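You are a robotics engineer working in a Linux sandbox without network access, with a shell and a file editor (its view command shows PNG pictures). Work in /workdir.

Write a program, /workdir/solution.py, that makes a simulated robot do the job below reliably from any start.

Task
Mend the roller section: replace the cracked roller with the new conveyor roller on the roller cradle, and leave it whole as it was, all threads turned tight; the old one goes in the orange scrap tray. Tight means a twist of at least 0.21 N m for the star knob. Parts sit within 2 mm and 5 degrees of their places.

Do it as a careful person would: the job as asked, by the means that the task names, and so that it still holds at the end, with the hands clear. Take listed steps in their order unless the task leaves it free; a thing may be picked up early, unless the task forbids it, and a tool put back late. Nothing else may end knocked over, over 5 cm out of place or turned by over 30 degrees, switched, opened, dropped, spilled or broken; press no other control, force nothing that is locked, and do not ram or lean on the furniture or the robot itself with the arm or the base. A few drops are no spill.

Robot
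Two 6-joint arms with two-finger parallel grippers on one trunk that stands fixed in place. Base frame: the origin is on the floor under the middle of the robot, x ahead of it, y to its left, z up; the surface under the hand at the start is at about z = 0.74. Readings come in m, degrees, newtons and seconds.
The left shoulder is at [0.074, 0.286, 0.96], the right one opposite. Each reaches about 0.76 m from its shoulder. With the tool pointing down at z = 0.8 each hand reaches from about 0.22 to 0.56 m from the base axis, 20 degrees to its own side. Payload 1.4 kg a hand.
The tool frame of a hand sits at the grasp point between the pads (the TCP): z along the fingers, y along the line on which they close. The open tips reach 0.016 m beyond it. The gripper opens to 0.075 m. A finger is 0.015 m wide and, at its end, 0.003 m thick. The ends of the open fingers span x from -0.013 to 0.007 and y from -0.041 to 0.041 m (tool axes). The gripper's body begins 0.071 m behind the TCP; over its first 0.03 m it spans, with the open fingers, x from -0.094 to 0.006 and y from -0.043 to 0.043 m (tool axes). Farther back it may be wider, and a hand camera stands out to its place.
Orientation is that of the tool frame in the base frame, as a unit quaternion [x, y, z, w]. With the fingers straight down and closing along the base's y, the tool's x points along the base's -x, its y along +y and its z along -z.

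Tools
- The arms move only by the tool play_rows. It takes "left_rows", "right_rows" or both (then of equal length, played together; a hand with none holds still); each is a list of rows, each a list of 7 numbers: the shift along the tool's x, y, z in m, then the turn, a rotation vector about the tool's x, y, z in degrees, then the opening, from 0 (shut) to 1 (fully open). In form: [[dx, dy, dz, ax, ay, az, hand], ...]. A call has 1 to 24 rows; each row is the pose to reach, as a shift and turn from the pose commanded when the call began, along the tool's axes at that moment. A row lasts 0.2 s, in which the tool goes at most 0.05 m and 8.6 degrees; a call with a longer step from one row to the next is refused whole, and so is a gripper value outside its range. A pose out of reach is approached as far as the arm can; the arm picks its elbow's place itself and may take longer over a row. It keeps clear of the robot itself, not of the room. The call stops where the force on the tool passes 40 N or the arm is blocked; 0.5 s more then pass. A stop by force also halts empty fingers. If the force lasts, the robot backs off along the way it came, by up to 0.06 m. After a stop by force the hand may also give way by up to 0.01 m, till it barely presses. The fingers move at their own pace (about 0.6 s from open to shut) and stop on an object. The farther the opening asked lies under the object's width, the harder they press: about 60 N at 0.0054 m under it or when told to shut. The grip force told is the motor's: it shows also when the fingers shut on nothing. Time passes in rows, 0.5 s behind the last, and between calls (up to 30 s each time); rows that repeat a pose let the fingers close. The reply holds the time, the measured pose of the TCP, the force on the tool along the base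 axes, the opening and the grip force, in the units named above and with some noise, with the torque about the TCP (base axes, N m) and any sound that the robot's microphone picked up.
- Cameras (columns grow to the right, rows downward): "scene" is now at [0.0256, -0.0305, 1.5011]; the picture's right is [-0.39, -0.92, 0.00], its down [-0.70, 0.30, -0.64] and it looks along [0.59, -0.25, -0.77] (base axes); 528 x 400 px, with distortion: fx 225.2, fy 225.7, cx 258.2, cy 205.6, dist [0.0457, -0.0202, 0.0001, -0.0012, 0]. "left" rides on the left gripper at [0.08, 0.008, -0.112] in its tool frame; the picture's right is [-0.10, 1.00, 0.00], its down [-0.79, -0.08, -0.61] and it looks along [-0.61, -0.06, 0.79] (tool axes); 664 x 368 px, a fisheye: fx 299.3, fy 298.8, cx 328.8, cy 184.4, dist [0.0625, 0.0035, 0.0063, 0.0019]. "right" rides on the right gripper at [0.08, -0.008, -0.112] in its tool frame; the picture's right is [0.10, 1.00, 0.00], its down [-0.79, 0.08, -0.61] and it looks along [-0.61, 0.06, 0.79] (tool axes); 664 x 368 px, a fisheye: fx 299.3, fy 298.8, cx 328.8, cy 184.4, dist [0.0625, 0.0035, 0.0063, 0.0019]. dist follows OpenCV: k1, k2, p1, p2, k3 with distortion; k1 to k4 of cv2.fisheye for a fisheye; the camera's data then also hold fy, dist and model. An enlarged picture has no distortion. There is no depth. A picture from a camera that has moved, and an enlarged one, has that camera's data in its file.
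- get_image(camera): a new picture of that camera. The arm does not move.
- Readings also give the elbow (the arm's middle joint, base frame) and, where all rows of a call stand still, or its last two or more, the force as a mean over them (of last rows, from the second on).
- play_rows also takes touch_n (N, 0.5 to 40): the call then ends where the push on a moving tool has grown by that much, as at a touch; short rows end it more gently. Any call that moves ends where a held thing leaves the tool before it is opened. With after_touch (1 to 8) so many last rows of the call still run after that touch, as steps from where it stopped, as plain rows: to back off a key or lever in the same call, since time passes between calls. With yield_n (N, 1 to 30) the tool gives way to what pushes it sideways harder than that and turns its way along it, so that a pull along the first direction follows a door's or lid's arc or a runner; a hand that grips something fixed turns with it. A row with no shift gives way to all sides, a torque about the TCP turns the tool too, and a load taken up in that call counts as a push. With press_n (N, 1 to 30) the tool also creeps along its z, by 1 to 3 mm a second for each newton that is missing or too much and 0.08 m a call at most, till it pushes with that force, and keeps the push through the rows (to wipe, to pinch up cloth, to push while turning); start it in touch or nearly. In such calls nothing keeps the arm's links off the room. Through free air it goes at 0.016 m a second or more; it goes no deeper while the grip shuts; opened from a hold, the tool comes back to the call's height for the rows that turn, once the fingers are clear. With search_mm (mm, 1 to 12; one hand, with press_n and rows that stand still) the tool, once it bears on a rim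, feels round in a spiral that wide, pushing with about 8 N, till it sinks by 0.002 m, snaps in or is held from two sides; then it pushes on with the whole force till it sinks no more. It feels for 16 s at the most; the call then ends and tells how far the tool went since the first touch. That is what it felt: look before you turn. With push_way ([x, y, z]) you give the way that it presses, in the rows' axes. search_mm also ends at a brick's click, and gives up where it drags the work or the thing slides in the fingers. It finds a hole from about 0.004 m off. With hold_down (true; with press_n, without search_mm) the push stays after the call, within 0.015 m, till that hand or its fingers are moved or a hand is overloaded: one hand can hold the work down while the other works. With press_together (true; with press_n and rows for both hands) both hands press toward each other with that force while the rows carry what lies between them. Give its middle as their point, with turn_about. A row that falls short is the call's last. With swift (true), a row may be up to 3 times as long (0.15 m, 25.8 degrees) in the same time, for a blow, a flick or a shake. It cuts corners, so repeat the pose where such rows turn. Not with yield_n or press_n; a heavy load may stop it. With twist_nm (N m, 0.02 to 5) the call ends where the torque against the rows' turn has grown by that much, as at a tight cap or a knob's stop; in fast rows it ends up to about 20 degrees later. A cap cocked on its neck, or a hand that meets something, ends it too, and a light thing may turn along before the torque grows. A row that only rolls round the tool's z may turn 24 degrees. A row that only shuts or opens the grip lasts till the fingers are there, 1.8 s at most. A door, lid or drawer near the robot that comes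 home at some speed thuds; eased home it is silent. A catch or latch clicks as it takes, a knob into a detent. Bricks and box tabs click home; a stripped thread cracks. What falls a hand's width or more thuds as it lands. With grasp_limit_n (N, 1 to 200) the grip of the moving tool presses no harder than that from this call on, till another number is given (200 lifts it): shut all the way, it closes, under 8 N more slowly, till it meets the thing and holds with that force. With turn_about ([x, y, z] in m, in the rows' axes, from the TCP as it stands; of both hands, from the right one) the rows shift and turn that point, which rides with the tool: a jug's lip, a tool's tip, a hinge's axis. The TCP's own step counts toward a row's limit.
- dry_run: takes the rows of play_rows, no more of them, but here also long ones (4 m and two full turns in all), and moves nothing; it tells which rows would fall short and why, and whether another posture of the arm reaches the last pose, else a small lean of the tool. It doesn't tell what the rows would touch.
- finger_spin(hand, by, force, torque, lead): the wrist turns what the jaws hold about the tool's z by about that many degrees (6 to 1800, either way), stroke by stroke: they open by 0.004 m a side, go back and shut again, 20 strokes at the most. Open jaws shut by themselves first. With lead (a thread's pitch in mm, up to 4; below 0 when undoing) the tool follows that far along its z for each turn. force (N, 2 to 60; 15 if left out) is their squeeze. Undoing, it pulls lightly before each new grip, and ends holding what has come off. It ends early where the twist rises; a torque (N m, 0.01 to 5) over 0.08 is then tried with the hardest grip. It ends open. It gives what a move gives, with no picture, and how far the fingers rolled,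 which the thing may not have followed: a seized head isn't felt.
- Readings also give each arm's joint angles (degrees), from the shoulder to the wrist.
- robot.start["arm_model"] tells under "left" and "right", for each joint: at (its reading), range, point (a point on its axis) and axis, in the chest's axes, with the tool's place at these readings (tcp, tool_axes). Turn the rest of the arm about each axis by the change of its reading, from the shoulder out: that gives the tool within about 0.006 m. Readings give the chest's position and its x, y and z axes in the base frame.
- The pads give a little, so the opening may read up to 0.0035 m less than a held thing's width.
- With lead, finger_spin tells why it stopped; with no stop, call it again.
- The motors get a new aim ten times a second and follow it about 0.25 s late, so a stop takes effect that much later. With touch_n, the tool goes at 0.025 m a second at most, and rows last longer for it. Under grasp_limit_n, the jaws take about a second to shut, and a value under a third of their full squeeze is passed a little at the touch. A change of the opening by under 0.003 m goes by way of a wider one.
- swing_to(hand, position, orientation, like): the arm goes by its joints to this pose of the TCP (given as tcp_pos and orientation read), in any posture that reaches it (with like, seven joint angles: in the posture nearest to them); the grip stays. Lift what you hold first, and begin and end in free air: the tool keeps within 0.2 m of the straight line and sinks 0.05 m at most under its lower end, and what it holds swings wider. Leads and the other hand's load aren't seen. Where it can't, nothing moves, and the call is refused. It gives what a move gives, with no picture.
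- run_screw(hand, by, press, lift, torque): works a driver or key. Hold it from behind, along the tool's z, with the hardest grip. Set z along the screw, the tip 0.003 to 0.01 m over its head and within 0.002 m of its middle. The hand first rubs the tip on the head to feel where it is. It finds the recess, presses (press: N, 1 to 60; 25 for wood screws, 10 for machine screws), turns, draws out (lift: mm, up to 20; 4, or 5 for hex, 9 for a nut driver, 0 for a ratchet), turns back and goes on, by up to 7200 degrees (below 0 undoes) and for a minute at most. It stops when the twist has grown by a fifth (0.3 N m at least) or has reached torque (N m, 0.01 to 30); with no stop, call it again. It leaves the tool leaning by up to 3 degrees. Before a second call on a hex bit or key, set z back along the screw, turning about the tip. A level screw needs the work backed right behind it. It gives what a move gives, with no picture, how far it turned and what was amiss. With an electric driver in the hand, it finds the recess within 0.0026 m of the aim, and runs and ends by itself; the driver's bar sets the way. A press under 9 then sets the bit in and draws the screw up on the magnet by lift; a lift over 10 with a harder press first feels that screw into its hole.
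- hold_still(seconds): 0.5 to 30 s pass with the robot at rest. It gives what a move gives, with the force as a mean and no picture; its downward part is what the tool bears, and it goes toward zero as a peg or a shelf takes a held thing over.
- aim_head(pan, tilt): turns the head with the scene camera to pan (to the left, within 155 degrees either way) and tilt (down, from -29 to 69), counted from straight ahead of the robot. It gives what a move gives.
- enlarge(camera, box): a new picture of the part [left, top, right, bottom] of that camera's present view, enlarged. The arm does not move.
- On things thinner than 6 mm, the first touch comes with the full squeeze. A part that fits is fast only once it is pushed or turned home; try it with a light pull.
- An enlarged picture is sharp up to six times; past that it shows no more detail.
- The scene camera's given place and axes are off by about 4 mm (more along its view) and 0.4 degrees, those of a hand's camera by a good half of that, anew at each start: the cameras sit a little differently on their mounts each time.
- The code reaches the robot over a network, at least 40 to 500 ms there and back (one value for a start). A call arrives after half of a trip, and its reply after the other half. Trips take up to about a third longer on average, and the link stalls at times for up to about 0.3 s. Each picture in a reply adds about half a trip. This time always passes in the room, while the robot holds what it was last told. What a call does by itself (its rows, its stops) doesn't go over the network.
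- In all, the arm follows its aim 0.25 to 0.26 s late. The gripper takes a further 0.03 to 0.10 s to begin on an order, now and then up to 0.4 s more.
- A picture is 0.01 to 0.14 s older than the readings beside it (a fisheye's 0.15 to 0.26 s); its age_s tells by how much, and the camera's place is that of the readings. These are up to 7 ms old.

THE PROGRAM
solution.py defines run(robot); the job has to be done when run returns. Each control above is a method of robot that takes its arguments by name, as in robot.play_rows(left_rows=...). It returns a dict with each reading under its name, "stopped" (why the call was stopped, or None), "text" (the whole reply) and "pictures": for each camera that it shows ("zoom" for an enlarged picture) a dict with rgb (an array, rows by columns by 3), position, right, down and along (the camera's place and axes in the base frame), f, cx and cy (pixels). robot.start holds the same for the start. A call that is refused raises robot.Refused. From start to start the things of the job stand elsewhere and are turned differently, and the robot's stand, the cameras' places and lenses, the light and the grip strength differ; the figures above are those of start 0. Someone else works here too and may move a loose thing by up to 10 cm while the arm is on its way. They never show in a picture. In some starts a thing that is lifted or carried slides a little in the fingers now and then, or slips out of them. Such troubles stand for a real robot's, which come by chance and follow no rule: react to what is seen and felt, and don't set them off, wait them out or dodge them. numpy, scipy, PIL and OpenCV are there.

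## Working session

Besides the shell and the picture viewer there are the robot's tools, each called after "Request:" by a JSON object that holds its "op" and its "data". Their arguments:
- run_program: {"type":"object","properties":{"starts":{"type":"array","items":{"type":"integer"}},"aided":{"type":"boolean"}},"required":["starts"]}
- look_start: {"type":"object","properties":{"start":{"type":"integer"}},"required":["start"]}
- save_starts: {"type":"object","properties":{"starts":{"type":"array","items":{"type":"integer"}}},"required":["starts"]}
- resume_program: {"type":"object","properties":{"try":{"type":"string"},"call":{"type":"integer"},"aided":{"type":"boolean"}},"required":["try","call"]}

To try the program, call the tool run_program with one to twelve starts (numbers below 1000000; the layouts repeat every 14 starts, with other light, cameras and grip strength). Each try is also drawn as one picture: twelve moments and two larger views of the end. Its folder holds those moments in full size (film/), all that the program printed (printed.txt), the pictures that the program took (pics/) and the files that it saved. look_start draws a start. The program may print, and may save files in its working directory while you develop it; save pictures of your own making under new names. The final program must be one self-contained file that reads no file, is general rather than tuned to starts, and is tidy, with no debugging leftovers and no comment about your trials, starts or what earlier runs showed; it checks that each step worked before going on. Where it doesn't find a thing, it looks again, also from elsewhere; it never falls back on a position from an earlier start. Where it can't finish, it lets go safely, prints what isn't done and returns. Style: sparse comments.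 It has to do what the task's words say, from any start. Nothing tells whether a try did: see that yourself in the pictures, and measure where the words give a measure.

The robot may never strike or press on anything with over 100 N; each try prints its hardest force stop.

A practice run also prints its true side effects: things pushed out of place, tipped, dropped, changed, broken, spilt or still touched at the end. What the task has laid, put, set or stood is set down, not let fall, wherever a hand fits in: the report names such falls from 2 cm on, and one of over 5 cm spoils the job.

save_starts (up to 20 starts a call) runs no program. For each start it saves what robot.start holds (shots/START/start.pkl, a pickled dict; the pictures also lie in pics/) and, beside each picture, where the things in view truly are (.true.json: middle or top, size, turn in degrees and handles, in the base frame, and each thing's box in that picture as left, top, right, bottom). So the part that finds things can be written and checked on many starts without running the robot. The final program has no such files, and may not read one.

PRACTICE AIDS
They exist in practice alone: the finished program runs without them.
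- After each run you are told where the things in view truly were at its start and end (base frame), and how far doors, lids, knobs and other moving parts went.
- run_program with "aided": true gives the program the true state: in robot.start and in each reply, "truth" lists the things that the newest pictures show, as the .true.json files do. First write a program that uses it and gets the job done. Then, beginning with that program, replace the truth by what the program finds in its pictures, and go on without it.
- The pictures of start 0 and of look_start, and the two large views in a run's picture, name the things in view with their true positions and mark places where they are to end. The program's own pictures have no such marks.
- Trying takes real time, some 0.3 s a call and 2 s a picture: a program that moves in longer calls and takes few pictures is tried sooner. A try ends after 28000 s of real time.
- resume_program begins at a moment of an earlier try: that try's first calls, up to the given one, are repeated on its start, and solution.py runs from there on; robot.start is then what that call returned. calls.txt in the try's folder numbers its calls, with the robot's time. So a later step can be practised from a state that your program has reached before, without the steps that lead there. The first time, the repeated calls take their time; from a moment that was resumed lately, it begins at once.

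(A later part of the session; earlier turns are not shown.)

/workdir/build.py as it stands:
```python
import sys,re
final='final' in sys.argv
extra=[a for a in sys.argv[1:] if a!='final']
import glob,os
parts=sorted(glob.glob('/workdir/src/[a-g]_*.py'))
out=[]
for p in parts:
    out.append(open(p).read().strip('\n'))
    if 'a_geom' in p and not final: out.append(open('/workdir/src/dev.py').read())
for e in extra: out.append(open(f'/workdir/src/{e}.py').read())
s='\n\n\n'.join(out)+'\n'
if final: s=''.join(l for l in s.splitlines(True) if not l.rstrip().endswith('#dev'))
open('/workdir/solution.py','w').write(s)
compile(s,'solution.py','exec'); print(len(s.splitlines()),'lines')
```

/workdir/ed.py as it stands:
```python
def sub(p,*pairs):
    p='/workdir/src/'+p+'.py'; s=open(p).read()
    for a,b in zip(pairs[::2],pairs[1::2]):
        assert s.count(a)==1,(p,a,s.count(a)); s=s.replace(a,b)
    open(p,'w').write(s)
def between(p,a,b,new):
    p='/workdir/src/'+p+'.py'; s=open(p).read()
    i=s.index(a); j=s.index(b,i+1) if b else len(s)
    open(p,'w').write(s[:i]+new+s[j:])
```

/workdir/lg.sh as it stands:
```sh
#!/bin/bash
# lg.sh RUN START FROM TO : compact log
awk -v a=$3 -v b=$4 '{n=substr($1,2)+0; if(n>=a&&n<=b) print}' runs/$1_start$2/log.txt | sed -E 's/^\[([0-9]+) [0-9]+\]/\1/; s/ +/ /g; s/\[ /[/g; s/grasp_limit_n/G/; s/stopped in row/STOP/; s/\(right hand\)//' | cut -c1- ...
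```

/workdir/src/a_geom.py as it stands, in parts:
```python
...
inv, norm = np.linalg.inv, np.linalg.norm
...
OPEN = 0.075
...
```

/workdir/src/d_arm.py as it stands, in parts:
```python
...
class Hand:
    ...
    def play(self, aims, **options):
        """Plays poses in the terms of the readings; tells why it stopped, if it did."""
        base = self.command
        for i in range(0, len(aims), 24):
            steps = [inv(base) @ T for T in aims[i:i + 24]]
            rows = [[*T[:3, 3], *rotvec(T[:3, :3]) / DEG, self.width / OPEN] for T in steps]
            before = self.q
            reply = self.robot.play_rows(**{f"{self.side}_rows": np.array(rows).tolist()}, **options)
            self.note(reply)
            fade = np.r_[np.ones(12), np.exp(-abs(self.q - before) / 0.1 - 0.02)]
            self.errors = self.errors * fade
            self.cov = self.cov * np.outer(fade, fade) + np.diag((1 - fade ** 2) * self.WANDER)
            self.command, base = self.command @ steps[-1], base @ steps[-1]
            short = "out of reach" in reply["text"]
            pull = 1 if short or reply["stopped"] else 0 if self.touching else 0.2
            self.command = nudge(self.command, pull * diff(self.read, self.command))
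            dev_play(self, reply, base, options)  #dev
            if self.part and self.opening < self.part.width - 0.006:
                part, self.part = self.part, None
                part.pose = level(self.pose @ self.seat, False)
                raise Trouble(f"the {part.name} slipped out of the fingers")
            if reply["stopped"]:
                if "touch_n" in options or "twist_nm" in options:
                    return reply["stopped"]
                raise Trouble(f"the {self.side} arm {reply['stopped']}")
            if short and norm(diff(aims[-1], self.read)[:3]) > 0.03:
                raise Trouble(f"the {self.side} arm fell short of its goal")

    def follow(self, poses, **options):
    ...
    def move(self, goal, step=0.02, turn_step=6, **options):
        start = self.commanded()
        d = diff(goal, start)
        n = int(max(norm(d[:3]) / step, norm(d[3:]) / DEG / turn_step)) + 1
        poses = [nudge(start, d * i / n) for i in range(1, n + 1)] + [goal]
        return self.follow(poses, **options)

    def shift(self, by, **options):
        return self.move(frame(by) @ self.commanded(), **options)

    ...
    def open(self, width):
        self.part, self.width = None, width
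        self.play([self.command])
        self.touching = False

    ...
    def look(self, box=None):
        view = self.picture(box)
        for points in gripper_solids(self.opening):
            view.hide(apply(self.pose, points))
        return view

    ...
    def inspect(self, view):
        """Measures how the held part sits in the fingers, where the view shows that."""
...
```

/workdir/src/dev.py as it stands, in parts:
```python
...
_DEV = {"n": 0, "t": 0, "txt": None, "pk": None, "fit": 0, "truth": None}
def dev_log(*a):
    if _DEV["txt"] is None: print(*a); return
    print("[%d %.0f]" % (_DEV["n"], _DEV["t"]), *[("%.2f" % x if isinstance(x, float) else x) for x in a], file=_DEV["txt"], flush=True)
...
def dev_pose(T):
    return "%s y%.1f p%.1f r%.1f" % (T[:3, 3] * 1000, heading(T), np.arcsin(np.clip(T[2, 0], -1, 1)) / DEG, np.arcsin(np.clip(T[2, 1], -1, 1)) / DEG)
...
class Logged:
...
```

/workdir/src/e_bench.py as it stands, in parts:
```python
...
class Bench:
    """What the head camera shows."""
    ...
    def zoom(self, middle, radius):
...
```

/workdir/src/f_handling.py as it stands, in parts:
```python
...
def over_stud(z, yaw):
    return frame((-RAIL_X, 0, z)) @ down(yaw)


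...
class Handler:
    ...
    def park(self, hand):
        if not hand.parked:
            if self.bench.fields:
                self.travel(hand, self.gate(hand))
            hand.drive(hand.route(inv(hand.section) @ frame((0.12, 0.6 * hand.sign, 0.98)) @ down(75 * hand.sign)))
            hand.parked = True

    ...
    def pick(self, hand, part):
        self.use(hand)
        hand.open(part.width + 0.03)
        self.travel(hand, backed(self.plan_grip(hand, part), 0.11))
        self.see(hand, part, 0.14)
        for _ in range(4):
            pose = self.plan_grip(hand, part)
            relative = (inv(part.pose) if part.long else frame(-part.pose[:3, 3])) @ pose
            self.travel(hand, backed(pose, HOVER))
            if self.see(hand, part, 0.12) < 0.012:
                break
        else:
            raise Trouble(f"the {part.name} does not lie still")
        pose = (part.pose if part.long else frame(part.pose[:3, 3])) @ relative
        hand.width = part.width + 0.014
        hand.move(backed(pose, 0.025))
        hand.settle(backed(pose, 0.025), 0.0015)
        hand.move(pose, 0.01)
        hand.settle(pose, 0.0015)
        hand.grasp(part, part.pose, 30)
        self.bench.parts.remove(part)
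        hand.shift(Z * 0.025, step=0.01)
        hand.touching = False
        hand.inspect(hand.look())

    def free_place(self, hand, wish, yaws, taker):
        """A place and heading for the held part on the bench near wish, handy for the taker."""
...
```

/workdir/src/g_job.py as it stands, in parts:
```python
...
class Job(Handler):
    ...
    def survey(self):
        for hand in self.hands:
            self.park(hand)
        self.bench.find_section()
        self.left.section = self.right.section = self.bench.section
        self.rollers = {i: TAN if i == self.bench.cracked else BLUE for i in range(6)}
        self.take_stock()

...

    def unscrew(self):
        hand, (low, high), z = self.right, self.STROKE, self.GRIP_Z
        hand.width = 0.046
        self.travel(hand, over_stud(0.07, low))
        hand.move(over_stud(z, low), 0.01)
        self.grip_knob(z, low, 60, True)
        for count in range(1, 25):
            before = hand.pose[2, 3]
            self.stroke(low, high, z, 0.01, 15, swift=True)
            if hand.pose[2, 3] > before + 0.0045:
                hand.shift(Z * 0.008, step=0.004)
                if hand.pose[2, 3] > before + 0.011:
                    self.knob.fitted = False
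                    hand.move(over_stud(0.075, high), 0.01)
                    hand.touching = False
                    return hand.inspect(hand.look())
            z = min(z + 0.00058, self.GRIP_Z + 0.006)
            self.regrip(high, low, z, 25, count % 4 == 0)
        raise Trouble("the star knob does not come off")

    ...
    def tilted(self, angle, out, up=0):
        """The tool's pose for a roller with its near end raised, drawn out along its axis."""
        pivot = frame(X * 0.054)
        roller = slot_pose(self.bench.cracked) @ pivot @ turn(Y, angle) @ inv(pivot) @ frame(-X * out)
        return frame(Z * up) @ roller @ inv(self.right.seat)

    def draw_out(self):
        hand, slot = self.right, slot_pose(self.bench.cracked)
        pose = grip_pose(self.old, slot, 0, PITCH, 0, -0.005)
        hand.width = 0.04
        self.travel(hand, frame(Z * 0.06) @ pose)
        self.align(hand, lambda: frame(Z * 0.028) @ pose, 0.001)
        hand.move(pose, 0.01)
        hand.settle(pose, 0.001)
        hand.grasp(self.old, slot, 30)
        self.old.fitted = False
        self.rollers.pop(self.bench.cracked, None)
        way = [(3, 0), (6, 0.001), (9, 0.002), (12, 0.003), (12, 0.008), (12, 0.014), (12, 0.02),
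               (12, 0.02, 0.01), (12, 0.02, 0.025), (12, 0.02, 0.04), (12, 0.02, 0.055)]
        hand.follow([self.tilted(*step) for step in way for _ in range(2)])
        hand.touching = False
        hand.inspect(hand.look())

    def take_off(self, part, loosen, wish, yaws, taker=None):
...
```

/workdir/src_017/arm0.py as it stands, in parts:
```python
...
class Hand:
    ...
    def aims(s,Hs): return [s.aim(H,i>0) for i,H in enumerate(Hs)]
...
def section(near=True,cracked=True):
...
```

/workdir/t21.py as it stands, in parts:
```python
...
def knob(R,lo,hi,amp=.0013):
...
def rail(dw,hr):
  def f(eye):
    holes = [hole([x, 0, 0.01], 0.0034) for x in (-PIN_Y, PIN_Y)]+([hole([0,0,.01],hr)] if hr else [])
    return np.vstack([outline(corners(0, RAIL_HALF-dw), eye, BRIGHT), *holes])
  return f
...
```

Request:
{"op": "run_program", "data": {"starts": [28,31,32,35,36,39,41,42,43,44,45,46], "aided": true}}

```text
start 28: the program ran to its end; ended at 660 s after 438 calls; force stops 0; side effects: none; picture: runs/022_start28/film.png
truly, at the start (base frame, m): conveyor roller middle [0.515, -0.073, 0.785], turned -90.0 degrees; conveyor roller middle [0.515, -0.124, 0.785], turned -90.0 degrees; conveyor roller middle [0.515, -0.175, 0.785], turned -90.0 degrees; conveyor roller middle [0.3, -0.313, 0.753], turned 175.0 degrees; conveyor roller middle [0.515, -0.276, 0.785], turned -90.0 degrees; conveyor roller middle [0.515, -0.327, 0.785], turned -90.0 degrees; guide rail middle [0.455, -0.2, 0.8], turned -90.0 degrees; guide rail middle [0.575, -0.2, 0.8], turned -90.0 degrees; star knob middle [0.455, -0.2, 0.82], turned -90.0 degrees; star knob middle [0.575, -0.2, 0.82], turned -90.0 degrees; cracked roller middle [0.515, -0.225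, 0.785], turned -90.0 degrees; orange scrap tray top [0.515, 0.11, 0.744], turned -90.0 degrees; bearing box middle [0.24, -0.04, 0.757], turned -95.0 degrees; photo eye box middle [0.28, -0.46, 0.755], turned -98.0 degrees; scrap tray middle [0.515, 0.11, 0.757], turned -90.0 degrees; roller cradle middle [0.515, -0.5, 0.749], turned -90.0 degrees
truly, at the end (base frame, m): conveyor roller middle [0.515, -0.073, 0.785], turned -90.0 degrees; conveyor roller middle [0.515, -0.124, 0.785], turned -90.0 degrees; conveyor roller middle [0.515, -0.175, 0.785], turned -90.0 degrees; conveyor roller middle [0.516, -0.226, 0.785], turned -90.0 degrees; conveyor roller middle [0.515, -0.276, 0.785], turned -90.0 degrees; conveyor roller middle [0.515, -0.327, 0.785], turned -90.0 degrees; guide rail middle [0.455, -0.2, 0.8], turned -90.0 degrees; guide rail middle [0.575, -0.2, 0.8], turned -90.0 degrees; star knob middle [0.455, -0.2, 0.82], turned 81.0 degrees; star knob middle [0.575, -0.2, 0.82], turned -128.0 degrees; cracked roller middle [0.515, 0.111, 0.757], turned -90.0 degrees; orange scrap tray top [0.515, 0.11, 0.744], turned -90.0 degrees; photo eye box middle [0.28, -0.46, 0.755], turned -98.0 degrees

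start 31: the program ran to its end; ended at 794 s after 444 calls; force stops 0; side effects: none; picture: runs/022_start31/film.png
truly, at the start (base frame, m): conveyor roller middle [0.515, -0.073, 0.785], turned -90.0 degrees; conveyor roller middle [0.515, -0.124, 0.785], turned -90.0 degrees; conveyor roller middle [0.515, -0.175, 0.785], turned -90.0 degrees; conveyor roller middle [0.522, -0.602, 0.752], turned -45.0 degrees; conveyor roller middle [0.515, -0.276, 0.785], turned -90.0 degrees; conveyor roller middle [0.515, -0.327, 0.785], turned -90.0 degrees; guide rail middle [0.455, -0.2, 0.8], turned -90.0 degrees; guide rail middle [0.575, -0.2, 0.8], turned -90.0 degrees; star knob middle [0.455, -0.2, 0.82], turned -90.0 degrees; star knob middle [0.575, -0.2, 0.82], turned -90.0 degrees; cracked roller middle [0.515, -0.225, 0.785], turned -90.0 degrees; orange scrap tray top [0.515, 0.11, 0.744], turned -90.0 degrees; bearing box middle [0.24, -0.04, 0.757], turned -95.0 degrees; photo eye box middle [0.28, -0.46, 0.755], turned -98.0 degrees; scrap tray middle [0.515, 0.11, 0.757], turned -90.0 degrees; roller cradle middle [0.515, -0.5, 0.749], turned -90.0 degrees
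truly, at the end (base frame, m): conveyor roller middle [0.515, -0.073, 0.785], turned -90.0 degrees; conveyor roller middle [0.515, -0.124, 0.785], turned -90.0 degrees; conveyor roller middle [0.515, -0.175, 0.785], turned -90.0 degrees; conveyor roller middle [0.516, -0.225, 0.785], turned -90.0 degrees; conveyor roller middle [0.515, -0.276, 0.785], turned -90.0 degrees; conveyor roller middle [0.515, -0.327, 0.785], turned -90.0 degrees; guide rail middle [0.455, -0.2, 0.8], turned -90.0 degrees; guide rail middle [0.575, -0.2, 0.8], turned -90.0 degrees; star knob middle [0.455, -0.2, 0.82], turned 22.0 degrees; star knob middle [0.575, -0.2, 0.82], turned -123.0 degrees; cracked roller middle [0.517, 0.109, 0.756], turned 90.0 degrees; orange scrap tray top [0.515, 0.11, 0.744], turned -90.0 degrees; photo eye box middle [0.28, -0.46, 0.755], turned -98.0 degrees

start 32: the program ran to its end; ended at 924 s after 521 calls; force stops 0; side effects: none; picture: runs/022_start32/film.png
truly, at the start (base frame, m): conveyor roller middle [0.515, -0.073, 0.785], turned -90.0 degrees; conveyor roller middle [0.515, -0.124, 0.785], turned -90.0 degrees; conveyor roller middle [0.515, -0.175, 0.785], turned -90.0 degrees; conveyor roller middle [0.64, -0.361, 0.752], turned -179.0 degrees; conveyor roller middle [0.515, -0.276, 0.785], turned -90.0 degrees; conveyor roller middle [0.515, -0.327, 0.785], turned -90.0 degrees; guide rail middle [0.455, -0.2, 0.8], turned -90.0 degrees; guide rail middle [0.575, -0.2, 0.8], turned -90.0 degrees; star knob middle [0.455, -0.2, 0.82], turned -90.0 degrees; star knob middle [0.575, -0.2, 0.82], turned -90.0 degrees; cracked roller middle [0.515, -0.225, 0.785], turned -90.0 degrees; orange scrap tray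 top [0.515, 0.11, 0.744], turned -90.0 degrees; bearing box middle [0.24, -0.04, 0.757], turned -95.0 degrees; photo eye box middle [0.28, -0.46, 0.755], turned -98.0 degrees; scrap tray middle [0.515, 0.11, 0.757], turned -90.0 degrees; roller cradle middle [0.515, -0.5, 0.749], turned -90.0 degrees
truly, at the end (base frame, m): conveyor roller middle [0.515, -0.073, 0.785], turned -90.0 degrees; conveyor roller middle [0.515, -0.124, 0.785], turned -90.0 degrees; conveyor roller middle [0.515, -0.175, 0.785], turned -90.0 degrees; conveyor roller middle [0.516, -0.225, 0.785], turned -90.0 degrees; conveyor roller middle [0.515, -0.276, 0.785], turned -90.0 degrees; conveyor roller middle [0.515, -0.327, 0.785], turned -90.0 degrees; guide rail middle [0.455, -0.199, 0.8], turned -90.0 degrees; guide rail middle [0.575, -0.2, 0.8], turned -90.0 degrees; star knob middle [0.455, -0.2, 0.82], turned 13.0 degrees; star knob middle [0.575, -0.2, 0.82], turned -125.0 degrees; cracked roller middle [0.518, 0.109, 0.757], turned 90.0 degrees; orange scrap tray top [0.515, 0.11, 0.744], turned -90.0 degrees; photo eye box middle [0.28, -0.46, 0.755], turned -98.0 degrees

start 35: the program ran to its end; ended at 332 s after 177 calls; force stops 0; side effects: none; picture: runs/022_start35/film.png
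truly, at the start (base frame, m): conveyor roller middle [0.515, 0.027, 0.785], turned -90.0 degrees; conveyor roller middle [0.515, -0.024, 0.785], turned -90.0 degrees; conveyor roller middle [0.515, -0.075, 0.785], turned -90.0 degrees; conveyor roller middle [0.671, -0.376, 0.752], turned 66.0 degrees; conveyor roller middle [0.515, -0.176, 0.785], turned -90.0 degrees; conveyor roller middle [0.515, -0.227, 0.785], turned -90.0 degrees; guide rail middle [0.455, -0.1, 0.8], turned -90.0 degrees; guide rail middle [0.575, -0.1, 0.8], turned -90.0 degrees; star knob middle [0.455, -0.1, 0.82], turned -90.0 degrees; star knob middle [0.575, -0.1, 0.82], turned -90.0 degrees; cracked roller middle [0.515, -0.125, 0.785], turned -90.0 degrees; orange scrap tray top [0.515, 0.21, 0.744], turned -90.0 degrees; bearing box middle [0.24, 0.06, 0.757], turned -95.0 degrees; photo eye box middle [0.28, -0.36, 0.755], turned -98.0 degrees; scrap tray middle [0.515, 0.21, 0.757], turned -90.0 degrees; roller cradle middle [0.515, -0.4, 0.749], turned -90.0 degrees
truly, at the end (base frame, m): conveyor roller middle [0.515, 0.027, 0.785], turned -90.0 degrees; conveyor roller middle [0.515, -0.024, 0.785], turned -90.0 degrees; conveyor roller middle [0.515, -0.075, 0.785], turned -90.0 degrees; conveyor roller middle [0.671, -0.376, 0.752], turned 66.0 degrees; conveyor roller middle [0.515, -0.176, 0.785], turned -90.0 degrees; conveyor roller middle [0.515, -0.227, 0.785], turned -90.0 degrees; guide rail middle [0.455, -0.1, 0.8], turned -90.0 degrees; guide rail middle [0.575, -0.1, 0.8], turned -90.0 degrees; star knob middle [0.316, -0.126, 0.75], turned -70.0 degrees; star knob middle [0.575, -0.1, 0.82], turned -90.0 degrees; cracked roller middle [0.515, -0.125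, 0.785], turned -90.0 degrees; orange scrap tray top [0.515, 0.21, 0.744], turned -90.0 degrees; photo eye box middle [0.28, -0.36, 0.755], turned -98.0 degrees
Stopped because the guide rail is not in sight. Not done: take the guide rail off; take the cracked roller out; lay it in the scrap tray; put the new roller in; put the guide rail on; screw the star knob on; tighten it; tighten the far star knob

start 36: the program ran to its end; ended at 794 s after 429 calls; force stops 0; side effects: none; picture: runs/022_start36/film.png
truly, at the start (base frame, m): conveyor roller middle [0.515, -0.023, 0.785], turned -90.0 degrees; conveyor roller middle [0.515, -0.074, 0.785], turned -90.0 degrees; conveyor roller middle [0.515, -0.125, 0.785], turned -90.0 degrees; conveyor roller middle [0.35, -0.205, 0.752], turned -157.0 degrees; conveyor roller middle [0.515, -0.226, 0.785], turned -90.0 degrees; conveyor roller middle [0.515, -0.277, 0.785], turned -90.0 degrees; guide rail middle [0.455, -0.15, 0.8], turned -90.0 degrees; guide rail middle [0.575, -0.15, 0.8], turned -90.0 degrees; star knob middle [0.455, -0.15, 0.82], turned -90.0 degrees; star knob middle [0.575, -0.15, 0.82], turned -90.0 degrees; cracked roller middle [0.515, -0.175, 0.785], turned -90.0 degrees; orange scrap tray top [0.515, 0.16, 0.744], turned -90.0 degrees; bearing box middle [0.24, 0.01, 0.757], turned -95.0 degrees; photo eye box middle [0.28, -0.41, 0.755], turned -98.0 degrees; scrap tray middle [0.515, 0.16, 0.757], turned -90.0 degrees; roller cradle middle [0.515, -0.45, 0.749], turned -90.0 degrees
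truly, at the end (base frame, m): conveyor roller middle [0.515, -0.023, 0.785], turned -90.0 degrees; conveyor roller middle [0.515, -0.074, 0.785], turned -90.0 degrees; conveyor roller middle [0.515, -0.125, 0.785], turned -90.0 degrees; conveyor roller middle [0.516, -0.176, 0.785], turned -90.0 degrees; conveyor roller middle [0.515, -0.226, 0.785], turned -90.0 degrees; conveyor roller middle [0.515, -0.277, 0.785], turned -90.0 degrees; guide rail middle [0.455, -0.15, 0.8], turned -90.0 degrees; guide rail middle [0.575, -0.15, 0.8], turned -90.0 degrees; star knob middle [0.455, -0.15, 0.82], turned 16.0 degrees; star knob middle [0.575, -0.15, 0.82], turned -127.0 degrees; cracked roller middle [0.518, 0.16, 0.756], turned -90.0 degrees; orange scrap tray top [0.515, 0.16, 0.744], turned -90.0 degrees; photo eye box middle [0.28, -0.41, 0.755], turned -98.0 degrees

start 39: the program ran to its end; ended at 625 s after 410 calls; force stops 0; side effects: none; picture: runs/022_start39/film.png
truly, at the start (base frame, m): conveyor roller middle [0.515, -0.023, 0.785], turned -90.0 degrees; conveyor roller middle [0.515, -0.074, 0.785], turned -90.0 degrees; conveyor roller middle [0.515, -0.125, 0.785], turned -90.0 degrees; conveyor roller middle [0.53, -0.529, 0.752], turned -148.0 degrees; conveyor roller middle [0.515, -0.226, 0.785], turned -90.0 degrees; conveyor roller middle [0.515, -0.277, 0.785], turned -90.0 degrees; guide rail middle [0.455, -0.15, 0.8], turned -90.0 degrees; guide rail middle [0.575, -0.15, 0.8], turned -90.0 degrees; star knob middle [0.455, -0.15, 0.82], turned -90.0 degrees; star knob middle [0.575, -0.15, 0.82], turned -90.0 degrees; cracked roller middle [0.515, -0.175, 0.785], turned -90.0 degrees; orange scrap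 tray top [0.515, 0.16, 0.744], turned -90.0 degrees; bearing box middle [0.24, 0.01, 0.757], turned -95.0 degrees; photo eye box middle [0.28, -0.41, 0.755], turned -98.0 degrees; scrap tray middle [0.515, 0.16, 0.757], turned -90.0 degrees
truly, at the end (base frame, m): conveyor roller middle [0.515, -0.023, 0.785], turned -90.0 degrees; conveyor roller middle [0.515, -0.074, 0.785], turned -90.0 degrees; conveyor roller middle [0.515, -0.125, 0.785], turned -90.0 degrees; conveyor roller middle [0.516, -0.175, 0.785], turned -90.0 degrees; conveyor roller middle [0.515, -0.226, 0.785], turned -90.0 degrees; conveyor roller middle [0.515, -0.277, 0.785], turned -90.0 degrees; guide rail middle [0.455, -0.15, 0.8], turned -90.0 degrees; guide rail middle [0.575, -0.15, 0.8], turned -90.0 degrees; star knob middle [0.455, -0.15, 0.82], turned 84.0 degrees; star knob middle [0.575, -0.15, 0.82], turned -120.0 degrees; cracked roller middle [0.516, 0.158, 0.757], turned -90.0 degrees; orange scrap tray top [0.515, 0.16, 0.744], turned -90.0 degrees; photo eye box middle [0.28, -0.41, 0.755], turned -98.0 degrees

start 41: the program ran to its end; ended at 664 s after 456 calls; force stops 0; side effects: none; picture: runs/022_start41/film.png
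truly, at the start (base frame, m): conveyor roller middle [0.515, 0.027, 0.785], turned -90.0 degrees; conveyor roller middle [0.515, -0.024, 0.785], turned -90.0 degrees; conveyor roller middle [0.515, -0.075, 0.785], turned -90.0 degrees; conveyor roller middle [0.55, -0.308, 0.752], turned 110.0 degrees; conveyor roller middle [0.515, -0.176, 0.785], turned -90.0 degrees; conveyor roller middle [0.515, -0.227, 0.785], turned -90.0 degrees; guide rail middle [0.455, -0.1, 0.8], turned -90.0 degrees; guide rail middle [0.575, -0.1, 0.8], turned -90.0 degrees; star knob middle [0.455, -0.1, 0.82], turned -90.0 degrees; star knob middle [0.575, -0.1, 0.82], turned -90.0 degrees; cracked roller middle [0.515, -0.125, 0.785], turned -90.0 degrees; orange scrap tray top [0.515, 0.21, 0.744], turned -90.0 degrees; bearing box middle [0.24, 0.06, 0.757], turned -95.0 degrees; photo eye box middle [0.28, -0.36, 0.755], turned -98.0 degrees; roller cradle middle [0.515, -0.4, 0.749], turned -90.0 degrees; scrap tray middle [0.515, 0.21, 0.757], turned -90.0 degrees
truly, at the end (base frame, m): conveyor roller middle [0.515, 0.027, 0.785], turned -90.0 degrees; conveyor roller middle [0.515, -0.024, 0.785], turned -90.0 degrees; conveyor roller middle [0.515, -0.075, 0.785], turned -90.0 degrees; conveyor roller middle [0.516, -0.125, 0.785], turned 90.0 degrees; conveyor roller middle [0.515, -0.176, 0.785], turned -90.0 degrees; conveyor roller middle [0.515, -0.227, 0.785], turned -90.0 degrees; guide rail middle [0.455, -0.1, 0.8], turned -90.0 degrees; guide rail middle [0.575, -0.1, 0.8], turned -90.0 degrees; star knob middle [0.455, -0.1, 0.82], turned 11.0 degrees; star knob middle [0.575, -0.1, 0.82], turned -125.0 degrees; cracked roller middle [0.513, 0.21, 0.756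], turned -90.0 degrees; orange scrap tray top [0.515, 0.21, 0.744], turned -90.0 degrees; photo eye box middle [0.28, -0.36, 0.755], turned -98.0 degrees

start 42: the program ran to its end; ended at 771 s after 497 calls; force stops 0; side effects: none; picture: runs/022_start42/film.png
truly, at the start (base frame, m): conveyor roller middle [0.515, -0.073, 0.785], turned -90.0 degrees; conveyor roller middle [0.515, -0.124, 0.785], turned -90.0 degrees; conveyor roller middle [0.515, -0.175, 0.785], turned -90.0 degrees; conveyor roller middle [0.3, -0.313, 0.753], turned 175.0 degrees; conveyor roller middle [0.515, -0.276, 0.785], turned -90.0 degrees; conveyor roller middle [0.515, -0.327, 0.785], turned -90.0 degrees; guide rail middle [0.455, -0.2, 0.8], turned -90.0 degrees; guide rail middle [0.575, -0.2, 0.8], turned -90.0 degrees; star knob middle [0.455, -0.2, 0.82], turned -90.0 degrees; star knob middle [0.575, -0.2, 0.82], turned -90.0 degrees; cracked roller middle [0.515, -0.225, 0.785], turned -90.0 degrees; orange scrap tray top [0.515, 0.11, 0.744], turned -90.0 degrees; bearing box middle [0.24, -0.04, 0.757], turned -95.0 degrees; photo eye box middle [0.28, -0.46, 0.755], turned -98.0 degrees; scrap tray middle [0.515, 0.11, 0.757], turned -90.0 degrees; roller cradle middle [0.515, -0.5, 0.749], turned -90.0 degrees
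truly, at the end (base frame, m): conveyor roller middle [0.515, -0.073, 0.785], turned -90.0 degrees; conveyor roller middle [0.515, -0.124, 0.785], turned -90.0 degrees; conveyor roller middle [0.515, -0.175, 0.785], turned -90.0 degrees; conveyor roller middle [0.516, -0.225, 0.785], turned 90.0 degrees; conveyor roller middle [0.515, -0.276, 0.785], turned -90.0 degrees; conveyor roller middle [0.515, -0.327, 0.785], turned -90.0 degrees; guide rail middle [0.455, -0.2, 0.8], turned -90.0 degrees; guide rail middle [0.575, -0.2, 0.8], turned -90.0 degrees; star knob middle [0.455, -0.2, 0.82], turned 20.0 degrees; star knob middle [0.575, -0.2, 0.82], turned -122.0 degrees; cracked roller middle [0.516, 0.11, 0.756], turned -90.0 degrees; orange scrap tray top [0.515, 0.11, 0.744], turned -90.0 degrees; photo eye box middle [0.28, -0.46, 0.755], turned -98.0 degrees

start 43: the program ran to its end; ended at 750 s after 449 calls; force stops 0; side effects: none; picture: runs/022_start43/film.png
truly, at the start (base frame, m): conveyor roller middle [0.515, -0.023, 0.785], turned -90.0 degrees; conveyor roller middle [0.515, -0.074, 0.785], turned -90.0 degrees; conveyor roller middle [0.515, -0.125, 0.785], turned -90.0 degrees; conveyor roller middle [0.662, -0.376, 0.752], turned -171.0 degrees; conveyor roller middle [0.515, -0.226, 0.785], turned -90.0 degrees; conveyor roller middle [0.515, -0.277, 0.785], turned -90.0 degrees; guide rail middle [0.455, -0.15, 0.8], turned -90.0 degrees; guide rail middle [0.575, -0.15, 0.8], turned -90.0 degrees; star knob middle [0.455, -0.15, 0.82], turned -90.0 degrees; star knob middle [0.575, -0.15, 0.82], turned -90.0 degrees; cracked roller middle [0.515, -0.175, 0.785], turned -90.0 degrees; orange scrap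 tray top [0.515, 0.16, 0.744], turned -90.0 degrees; bearing box middle [0.24, 0.01, 0.757], turned -95.0 degrees; photo eye box middle [0.28, -0.41, 0.755], turned -98.0 degrees; scrap tray middle [0.515, 0.16, 0.757], turned -90.0 degrees; roller cradle middle [0.515, -0.45, 0.749], turned -90.0 degrees
truly, at the end (base frame, m): conveyor roller middle [0.515, -0.023, 0.785], turned -90.0 degrees; conveyor roller middle [0.515, -0.074, 0.785], turned -90.0 degrees; conveyor roller middle [0.515, -0.125, 0.785], turned -90.0 degrees; conveyor roller middle [0.516, -0.175, 0.785], turned -90.0 degrees; conveyor roller middle [0.515, -0.226, 0.785], turned -90.0 degrees; conveyor roller middle [0.515, -0.277, 0.785], turned -90.0 degrees; guide rail middle [0.455, -0.15, 0.8], turned -90.0 degrees; guide rail middle [0.575, -0.15, 0.8], turned -90.0 degrees; star knob middle [0.455, -0.15, 0.82], turned 18.0 degrees; star knob middle [0.575, -0.15, 0.82], turned -124.0 degrees; cracked roller middle [0.516, 0.16, 0.756], turned 90.0 degrees; orange scrap tray top [0.515, 0.16, 0.744], turned -90.0 degrees; photo eye box middle [0.28, -0.41, 0.755], turned -98.0 degrees

start 44: the program ran to its end; ended at 789 s after 481 calls; force stops 0; side effects: none; picture: runs/022_start44/film.png
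truly, at the start (base frame, m): conveyor roller middle [0.515, 0.027, 0.785], turned -90.0 degrees; conveyor roller middle [0.515, -0.024, 0.785], turned -90.0 degrees; conveyor roller middle [0.515, -0.075, 0.785], turned -90.0 degrees; conveyor roller middle [0.382, -0.305, 0.752], turned 167.0 degrees; conveyor roller middle [0.515, -0.176, 0.785], turned -90.0 degrees; conveyor roller middle [0.515, -0.227, 0.785], turned -90.0 degrees; guide rail middle [0.455, -0.1, 0.8], turned -90.0 degrees; guide rail middle [0.575, -0.1, 0.8], turned -90.0 degrees; star knob middle [0.455, -0.1, 0.82], turned -90.0 degrees; star knob middle [0.575, -0.1, 0.82], turned -90.0 degrees; cracked roller middle [0.515, -0.125, 0.785], turned -90.0 degrees; orange scrap tray top [0.515, 0.21, 0.744], turned -90.0 degrees; bearing box middle [0.24, 0.06, 0.757], turned -95.0 degrees; photo eye box middle [0.28, -0.36, 0.755], turned -98.0 degrees; scrap tray middle [0.515, 0.21, 0.757], turned -90.0 degrees; roller cradle middle [0.515, -0.4, 0.749], turned -90.0 degrees
truly, at the end (base frame, m): conveyor roller middle [0.515, 0.027, 0.785], turned -90.0 degrees; conveyor roller middle [0.515, -0.024, 0.785], turned -90.0 degrees; conveyor roller middle [0.515, -0.075, 0.785], turned -90.0 degrees; conveyor roller middle [0.516, -0.125, 0.785], turned 90.0 degrees; conveyor roller middle [0.515, -0.176, 0.785], turned -90.0 degrees; conveyor roller middle [0.515, -0.227, 0.785], turned -90.0 degrees; guide rail middle [0.455, -0.1, 0.8], turned -90.0 degrees; guide rail middle [0.575, -0.1, 0.8], turned -90.0 degrees; star knob middle [0.455, -0.1, 0.82], turned 17.0 degrees; star knob middle [0.575, -0.1, 0.82], turned -120.0 degrees; cracked roller middle [0.518, 0.211,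 0.756], turned -90.0 degrees; orange scrap tray top [0.515, 0.21, 0.744], turned -90.0 degrees; photo eye box middle [0.28, -0.36, 0.755], turned -98.0 degrees

start 45: the program ran to its end; ended at 732 s after 454 calls; force stops 0; side effects: none; picture: runs/022_start45/film.png
truly, at the start (base frame, m): conveyor roller middle [0.515, -0.073, 0.785], turned -90.0 degrees; conveyor roller middle [0.515, -0.124, 0.785], turned -90.0 degrees; conveyor roller middle [0.515, -0.175, 0.785], turned -90.0 degrees; conveyor roller middle [0.522, -0.602, 0.752], turned -45.0 degrees; conveyor roller middle [0.515, -0.276, 0.785], turned -90.0 degrees; conveyor roller middle [0.515, -0.327, 0.785], turned -90.0 degrees; guide rail middle [0.455, -0.2, 0.8], turned -90.0 degrees; guide rail middle [0.575, -0.2, 0.8], turned -90.0 degrees; star knob middle [0.455, -0.2, 0.82], turned -90.0 degrees; star knob middle [0.575, -0.2, 0.82], turned -90.0 degrees; cracked roller middle [0.515, -0.225, 0.785], turned -90.0 degrees; orange scrap tray top [0.515, 0.11, 0.744], turned -90.0 degrees; bearing box middle [0.24, -0.04, 0.757], turned -95.0 degrees; photo eye box middle [0.28, -0.46, 0.755], turned -98.0 degrees; scrap tray middle [0.515, 0.11, 0.757], turned -90.0 degrees; roller cradle middle [0.515, -0.5, 0.749], turned -90.0 degrees
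truly, at the end (base frame, m): conveyor roller middle [0.515, -0.073, 0.785], turned -90.0 degrees; conveyor roller middle [0.515, -0.124, 0.785], turned -90.0 degrees; conveyor roller middle [0.515, -0.175, 0.785], turned -90.0 degrees; conveyor roller middle [0.516, -0.225, 0.785], turned -90.0 degrees; conveyor roller middle [0.515, -0.276, 0.785], turned -90.0 degrees; conveyor roller middle [0.515, -0.327, 0.785], turned -90.0 degrees; guide rail middle [0.455, -0.201, 0.8], turned -90.0 degrees; guide rail middle [0.575, -0.2, 0.8], turned -90.0 degrees; star knob middle [0.455, -0.2, 0.82], turned 18.0 degrees; star knob middle [0.575, -0.2, 0.82], turned -125.0 degrees; cracked roller middle [0.518, 0.11, 0.756], turned 90.0 degrees; orange scrap tray top [0.515, 0.11, 0.744], turned -90.0 degrees; photo eye box middle [0.28, -0.46, 0.755], turned -98.0 degrees

start 46: the program ran to its end; ended at 720 s after 447 calls; force stops 0; side effects: none; picture: runs/022_start46/film.png
truly, at the start (base frame, m): conveyor roller middle [0.515, -0.073, 0.785], turned -90.0 degrees; conveyor roller middle [0.515, -0.124, 0.785], turned -90.0 degrees; conveyor roller middle [0.515, -0.175, 0.785], turned -90.0 degrees; conveyor roller middle [0.64, -0.361, 0.752], turned -179.0 degrees; conveyor roller middle [0.515, -0.276, 0.785], turned -90.0 degrees; conveyor roller middle [0.515, -0.327, 0.785], turned -90.0 degrees; guide rail middle [0.455, -0.2, 0.8], turned -90.0 degrees; guide rail middle [0.575, -0.2, 0.8], turned -90.0 degrees; star knob middle [0.455, -0.2, 0.82], turned -90.0 degrees; star knob middle [0.575, -0.2, 0.82], turned -90.0 degrees; cracked roller middle [0.515, -0.225, 0.785], turned -90.0 degrees; orange scrap tray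 top [0.515, 0.11, 0.744], turned -90.0 degrees; bearing box middle [0.24, -0.04, 0.757], turned -95.0 degrees; photo eye box middle [0.28, -0.46, 0.755], turned -98.0 degrees; scrap tray middle [0.515, 0.11, 0.757], turned -90.0 degrees; roller cradle middle [0.515, -0.5, 0.749], turned -90.0 degrees
truly, at the end (base frame, m): conveyor roller middle [0.515, -0.073, 0.785], turned -90.0 degrees; conveyor roller middle [0.515, -0.124, 0.785], turned -90.0 degrees; conveyor roller middle [0.515, -0.175, 0.785], turned -90.0 degrees; conveyor roller middle [0.516, -0.225, 0.785], turned 90.0 degrees; conveyor roller middle [0.515, -0.276, 0.785], turned -90.0 degrees; conveyor roller middle [0.515, -0.327, 0.785], turned -90.0 degrees; guide rail middle [0.455, -0.2, 0.8], turned -90.0 degrees; guide rail middle [0.575, -0.2, 0.8], turned -90.0 degrees; star knob middle [0.455, -0.2, 0.82], turned 17.0 degrees; star knob middle [0.575, -0.2, 0.82], turned -119.0 degrees; cracked roller middle [0.515, 0.111, 0.756], turned -90.0 degrees; orange scrap tray top [0.515, 0.11, 0.744], turned -90.0 degrees; photo eye box middle [0.28, -0.46, 0.755], turned -98.0 degrees
```

```bash
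cd /workdir; cat > st.sh <<'E'
#!/bin/bash
for d in runs/$1_start*; do echo "${d##*start}: $(grep -E 'hop [0-9]+ True|pins|strokes|TROUBLE' $d/log.txt | sed -E 's/^\[([0-9]+) [0-9]+\] +/\1 /; s/ +/ /g; s/ True//; s/\[ /[/' | cut -c1-60 | head -${2:-9} | tr '\n' '|')"; done
E
chmod +x st.sh; ./st.sh 022; n=$(grep -m1 TROUBLE runs/022_start35/log.txt | sed -E 's/^\[([0-9]+).*/\1/'); ./lg.sh 022 35 $((n-8)) $((n+2)) 170 | grep -v news
```

```text
28: 219 hop 0 [56.0 -26.3 -5.0]|262 hop 1 [-60.3 0.6 36.7]|296 hop 0 [-61.0 -0.4 38.6]|376 strokes 9|
31: 224 hop 0 [56.9 -24.6 -5.2]|253 hop 0 [-60.2 -0.1 34.4]|294 hop 0 [-59.3 -0.8 38.3]|384 strokes 9|
32: 184 TROUBLE the cracked roller slipped out of the fingers|211 TROUBLE the cracked roller slipped out of the fingers|309 hop 0 [56.6 -26.3 -5.0]|351 hop 2 [-59.7 -1.4 36.1]|394 hop 1 [-60.3 -0.9 38.1]|466 strokes 9|
35: 118 TROUBLE the guide rail slipped out of the fingers|140 TROUBLE the guide rail is not in sight|158 TROUBLE the guide rail is not in sight|177 TROUBLE the guide rail is not in sight|
36: 211 hop 0 [56.4 -25.9 -5.2]|242 hop 0 [-60.5 -0.2 36.6]|301 hop 3 [-60.6 0.5 39.2]|369 strokes 9|
39: 207 hop 0 [55.7 -25.3 -4.3]|236 hop 0 [-60.8 -0.0 36.9]|269 hop 0 [-59.1 0.8 39.1]|350 strokes 9|
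41: 225 hop 0 [54.6 -25.5 -4.8]|259 hop 0 [-61.2 0.5 36.1]|311 hop 1 [-60.7 -0.6 38.4]|395 strokes 9|
42: 201 TROUBLE the new roller slipped out of the fingers|266 hop 0 [54.8 -26.2 -5.1]|298 hop 0 [-61.1 0.0 35.6]|363 hop 3 [-61.6 0.8 37.6]|441 strokes 9|
43: 248 hop 0 [56.3 -25.1 -4.6]|286 hop 0 [-60.3 -0.5 35.1]|318 hop 0 [-59.5 -0.4 38.1]|391 strokes 9|
44: 230 hop 0 [54.6 -25.3 -4.6]|266 hop 0 [-60.6 0.1 37.0]|348 hop 5 [-61.5 1.8 36.9]|419 strokes 9|
45: 231 hop 0 [55.9 -24.1 -6.0]|269 hop 0 [-60.4 -0.7 34.6]|316 hop 1 [-59.5 0.2 37.1]|393 strokes 9|
46: 246 hop 0 [55.3 -25.7 -4.3]|278 hop 0 [-60.8 -0.0 36.4]|320 hop 1 [-60.2 0.1 38.9]|389 strokes 9|
110 r [-59.5 0.8 21.8] y90.0 p-0.0 r-0.2 lag [0.5 0.7 0.9 -0.0 -0.2 -0.0] F [1.0 -0.1 0.5] Mz -0.02 w 34.4/0 
111 r [-59.5 0.8 21.8] y90.0 p-0.0 r-0.2 lag [0.5 0.7 0.8 -0.0 -0.2 -0.0] F [-0.1 0.9 0.1] Mz -0.02 w 34.4/0 
112 r [-60.6 -0.3 20.2] y90.0 p-0.2 r0.1 lag [-0.6 -0.2 -0.8 -0.2 0.1 -0.0] F [-0.3 -0.8 -0.5] Mz 0.03 w 34.4/0 
113 r [-60.5 -0.3 20.3] y90.2 p-0.1 r0.1 lag [-0.4 -0.3 -0.6 -0.0 0.1 0.2] F [0.5 1.5 1.9] Mz 0.03 w 17.3/55 G=60 
114 r [-61.4 -0.9 20.8] y90.3 p-0.2 r0.2 lag [-1.4 -0.9 -6.2 -0.2 0.2 0.3] F [0.2 0.2 -2.4] Mz 0.00 w 17.3/55 
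115 r [-61.8 -1.2 24.2] y90.3 p-0.4 r0.6 lag [-1.7 -1.1 -8.9 -0.4 0.6 0.3] F [-0.6 0.5 -2.0] Mz 0.02 w 17.3/55 
116 r [-60.9 0.2 30.3] y90.0 p-0.0 r0.3 lag [-0.8 0.3 -8.7 0.0 0.3 -0.0] F [-0.2 -0.7 -1.2] Mz 0.02 w 17.3/55 
117 r [-61.7 -0.9 35.7] y90.0 p-0.0 r0.3 lag [-1.6 -0.8 -9.4 0.0 0.3 -0.0] F [0.7 0.4 -1.4] Mz -0.02 w 17.3/55 
118 r [-60.8 -0.2 42.9] y90.0 p-0.0 r0.3 lag [-0.7 -0.1 -8.2 0.0 0.3 -0.0] F [0.1 1.4 -2.9] Mz -0.02 w 7.2/54 
118 TROUBLE the guide rail slipped out of the fingers
119 r [-59.4 0.6 44.7] y90.0 p0.1 r-0.2 lag [0.7 0.6 -6.3 0.1 -0.2 -0.0] F [0.5 -0.4 -0.3] Mz 0.01 w 22.4/0 
120 r [-59.4 0.1 78.2] y90.0 p0.0 r-0.3 lag [0.1 -0.4 -6.6 -0.1 -0.1 -0.0] F [-1.9 -0.8 -0.5] Mz 0.01 w 22.4/0 
120 travel right [-207.7 -279.0 173.6] y-20.0 p0.0 r0.0 merit mm -0.00
```

```bash
cd /workdir; (./lg.sh 022 32 180 184; ./lg.sh 022 32 191 194 | grep found; ./lg.sh 022 32 207 211;  ./lg.sh 022 32 218 222 | grep found; ./lg.sh 022 42 197 201; ./lg.sh 022 42 207 212 | grep found) | grep -v "news\|fit#\|grip plan" | sed -E 's/lag.*Mz//' | cut -c1-140
```

```text
180 l [-174.3 279.9 -6.1] y-119.8 p25.0 r0.2  0.02 w 39.3/0 
181 l [-180.7 269.8 -28.3] y-119.8 p25.5 r-0.0  0.00 w 39.3/0 
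182 l [-180.5 270.2 -28.9] y-119.8 p25.5 r-0.0  -0.03 w 39.3/0 
183 l [-180.8 270.5 -29.3] y-119.7 p25.1 r-0.2  0.00 w 24.2/26 G=30 
184 l [-180.4 270.1 -5.0] y-119.6 p25.3 r-0.4  0.01 w 0.0/43 STOP 4 (left hand): the held thing le
184 TROUBLE the cracked roller slipped out of the fingers
191 found scrap tray [1.8 309.5 -34.4] y0.1 p-1.5 r0.0
192 found new roller [134.5 -168.3 -49.6] y91.9 p0.2 r0.0
194 found cracked roller [-180.0 259.1 -33.6] y60.1 p0.3 r0.0
207 l [-181.5 271.0 -28.5] y-119.7 p24.9 r0.1  -0.04 w 39.0/0 
208 l [-183.0 269.9 -29.0] y-119.7 p24.9 r0.1  -0.02 w 24.0/28 G=30 
209 l [-184.3 271.9 -6.9] y-119.3 p24.9 r-0.4  0.00 w 24.0/27 
210 travel left [-73.2 309.4 34.6] y0.1 p15.0 r0.0 merit mm -0.00
211 l [-169.7 289.9 33.9] y-0.2 p15.5 r-0.4  0.06 w 0.4/28 STOP 21 (left hand): the held thi
211 TROUBLE the cracked roller slipped out of the fingers
218 found scrap tray [1.8 309.5 -34.4] y0.1 p-1.5 r0.0
219 found new roller [133.4 -167.7 -48.2] y91.8 p0.1 r0.0
222 found cracked roller [-197.5 294.0 -30.9] y153.8 p0.5 r0.0
197 r [-219.1 -129.3 -6.1] y84.7 p25.4 r-0.2  -0.03 w 38.8/0 
198 r [-217.0 -118.8 -27.4] y84.9 p25.2 r-0.2  0.04 w 38.8/0 
199 r [-217.9 -118.6 -28.6] y84.8 p25.3 r-0.1  0.03 w 38.8/0 
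200 r [-218.2 -118.0 -29.1] y84.7 p25.2 r-0.0  -0.01 w 24.3/28 G=30 
201 r [-218.4 -117.6 -4.8] y84.6 p25.4 r0.1  0.05 w 0.0/26 STOP 4 : the held thing left the tool; t
201 TROUBLE the new roller slipped out of the fingers
208 found scrap tray [2.6 309.8 -35.6] y-0.0 p-1.4 r-0.0
209 found new roller [-213.4 -111.1 -34.5] y84.6 p-0.4 r0.0
210 found guide rail [-133.1 48.9 -40.3] y89.8 p-0.1 r0.0
211 found star knob [-195.9 11.2 -41.6] y51.8 p-0.0 r0.0
```

```bash
cd /workdir; cat >> src/dev.py <<'E'

_DROP = {}
def dev_drop(h, aims):
    """Practice only: lets the held part fall after _DROP[name][0] m of way."""
    plan = _DROP.get(h.part.name) if h.part else None
    if not plan or h.part.fitted and h.part.name != "star knob":
        h.gone = 0; return
    if h.part.fitted: h.gone = 0.008; return
    last = h.command
    for k, T in enumerate(aims):
        h.gone = getattr(h, "gone", 0) + norm(T[:3, 3] - last[:3, 3]); last = T
        if h.gone > plan[0]:
            part = h.part; d = plan.pop(0); h.part = None; h.gone = 0
            if d < 1:
                h.play(aims[:k + 1]); dev_log("DROP", part.name, dev_pose(h.held))
                h.width = OPEN * 0.8; h.play([h.command]); h.width = 0; h.part = part; h.play([h.command])
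            h.part = part; return
E
python3 - <<'E'
from ed import *
sub('d_arm','''        base = self.command
        for i in range(0, len(aims), 24):''','''        dev_drop(self, aims)  #dev
        base = self.command
        for i in range(0, len(aims), 24):''')
sub('g_job','''                    hand.move(over_stud(0.075, high), 0.01)
                    hand.touching = False
                    return hand.inspect(hand.look())
''','''                    hand.move(over_stud(0.066, high), 0.01)
                    return self.carry_clear(0.07)
''','''        hand.touching = False
        hand.shift((-0.04, 0, 0.005))
        hand.inspect(hand.look())
''','''        self.carry_clear(0.065)
''','''(12, 0.02, 0.01), (12, 0.02, 0.025), (12, 0.02, 0.04), (12, 0.02, 0.055)]
        hand.follow([self.tilted(*step) for step in way for _ in range(2)])
        hand.touching = False
        hand.inspect(hand.look())
''','''(12, 0.02, 0.01), (12, 0.02, 0.02), (12, 0.02, 0.03)]
        hand.follow([self.tilted(*step) for step in way for _ in range(2)])
        self.carry_clear(0.15)
''','''    def unscrew(self):''','''    def carry_clear(self, by):
        """Takes a part that has come off straight away from the section."""
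        hand = self.right
        hand.touching = False
        hand.shift(-X * by, step=0.03)
        hand.inspect(hand.look())

    def unscrew(self):''')
E
cat > src/x8.py <<'E'
def run(robot):
    robot = Logged(robot)
    rng = np.random.default_rng(int(robot.start["pictures"]["scene"]["rgb"].sum()))
    for n, a in (("star knob", 0.014), ("guide rail", 0.026), ("cracked roller", 0.045)):
        _DROP[n] = [a + (rng.uniform(0, 0.012) if rng.random() < 0.55 else rng.uniform(0.012, 0.1))]
    job = Job(robot); job.survey()
    for step, name in ((job.take_knob_off, "star knob"), (job.take_rail_off, "guide rail"), (job.take_old_out, "cracked roller")):
        try: step()
        except Trouble as e: dev_log("TROUBLE", e)
        robot.hold_still(seconds=3); job.right.open(0.05); job.right.shift(Z * 0.05); job.park(job.right); job.bench.look(*Bench.HEAD[0]); job.bench.zoom(np.array([-.08, 0, 0]), 0.17)
        ts = [t for t in _DEV["truth"] if t["name"] == name]
        t = min(ts, key=lambda t: t["centre"][0]); c = np.array(t["centre"]) - job.bench.section[:3, 3]
        dev_log("LANDED", name, c * 1000, "yaw", t["yaw"], "tilt", t["tilt"])
        if abs(c[0] + .06) < 0.02 and c[2] > 0 and name != "cracked roller":
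            if name == "guide rail": job.rail.fitted = job.near_rail = True
            else: job.knob.fitted = True
            try: step()
            except Trouble as e: dev_log("TROUBLE", e); return
E
python3 build.py x8
```

```text
1613 lines
```

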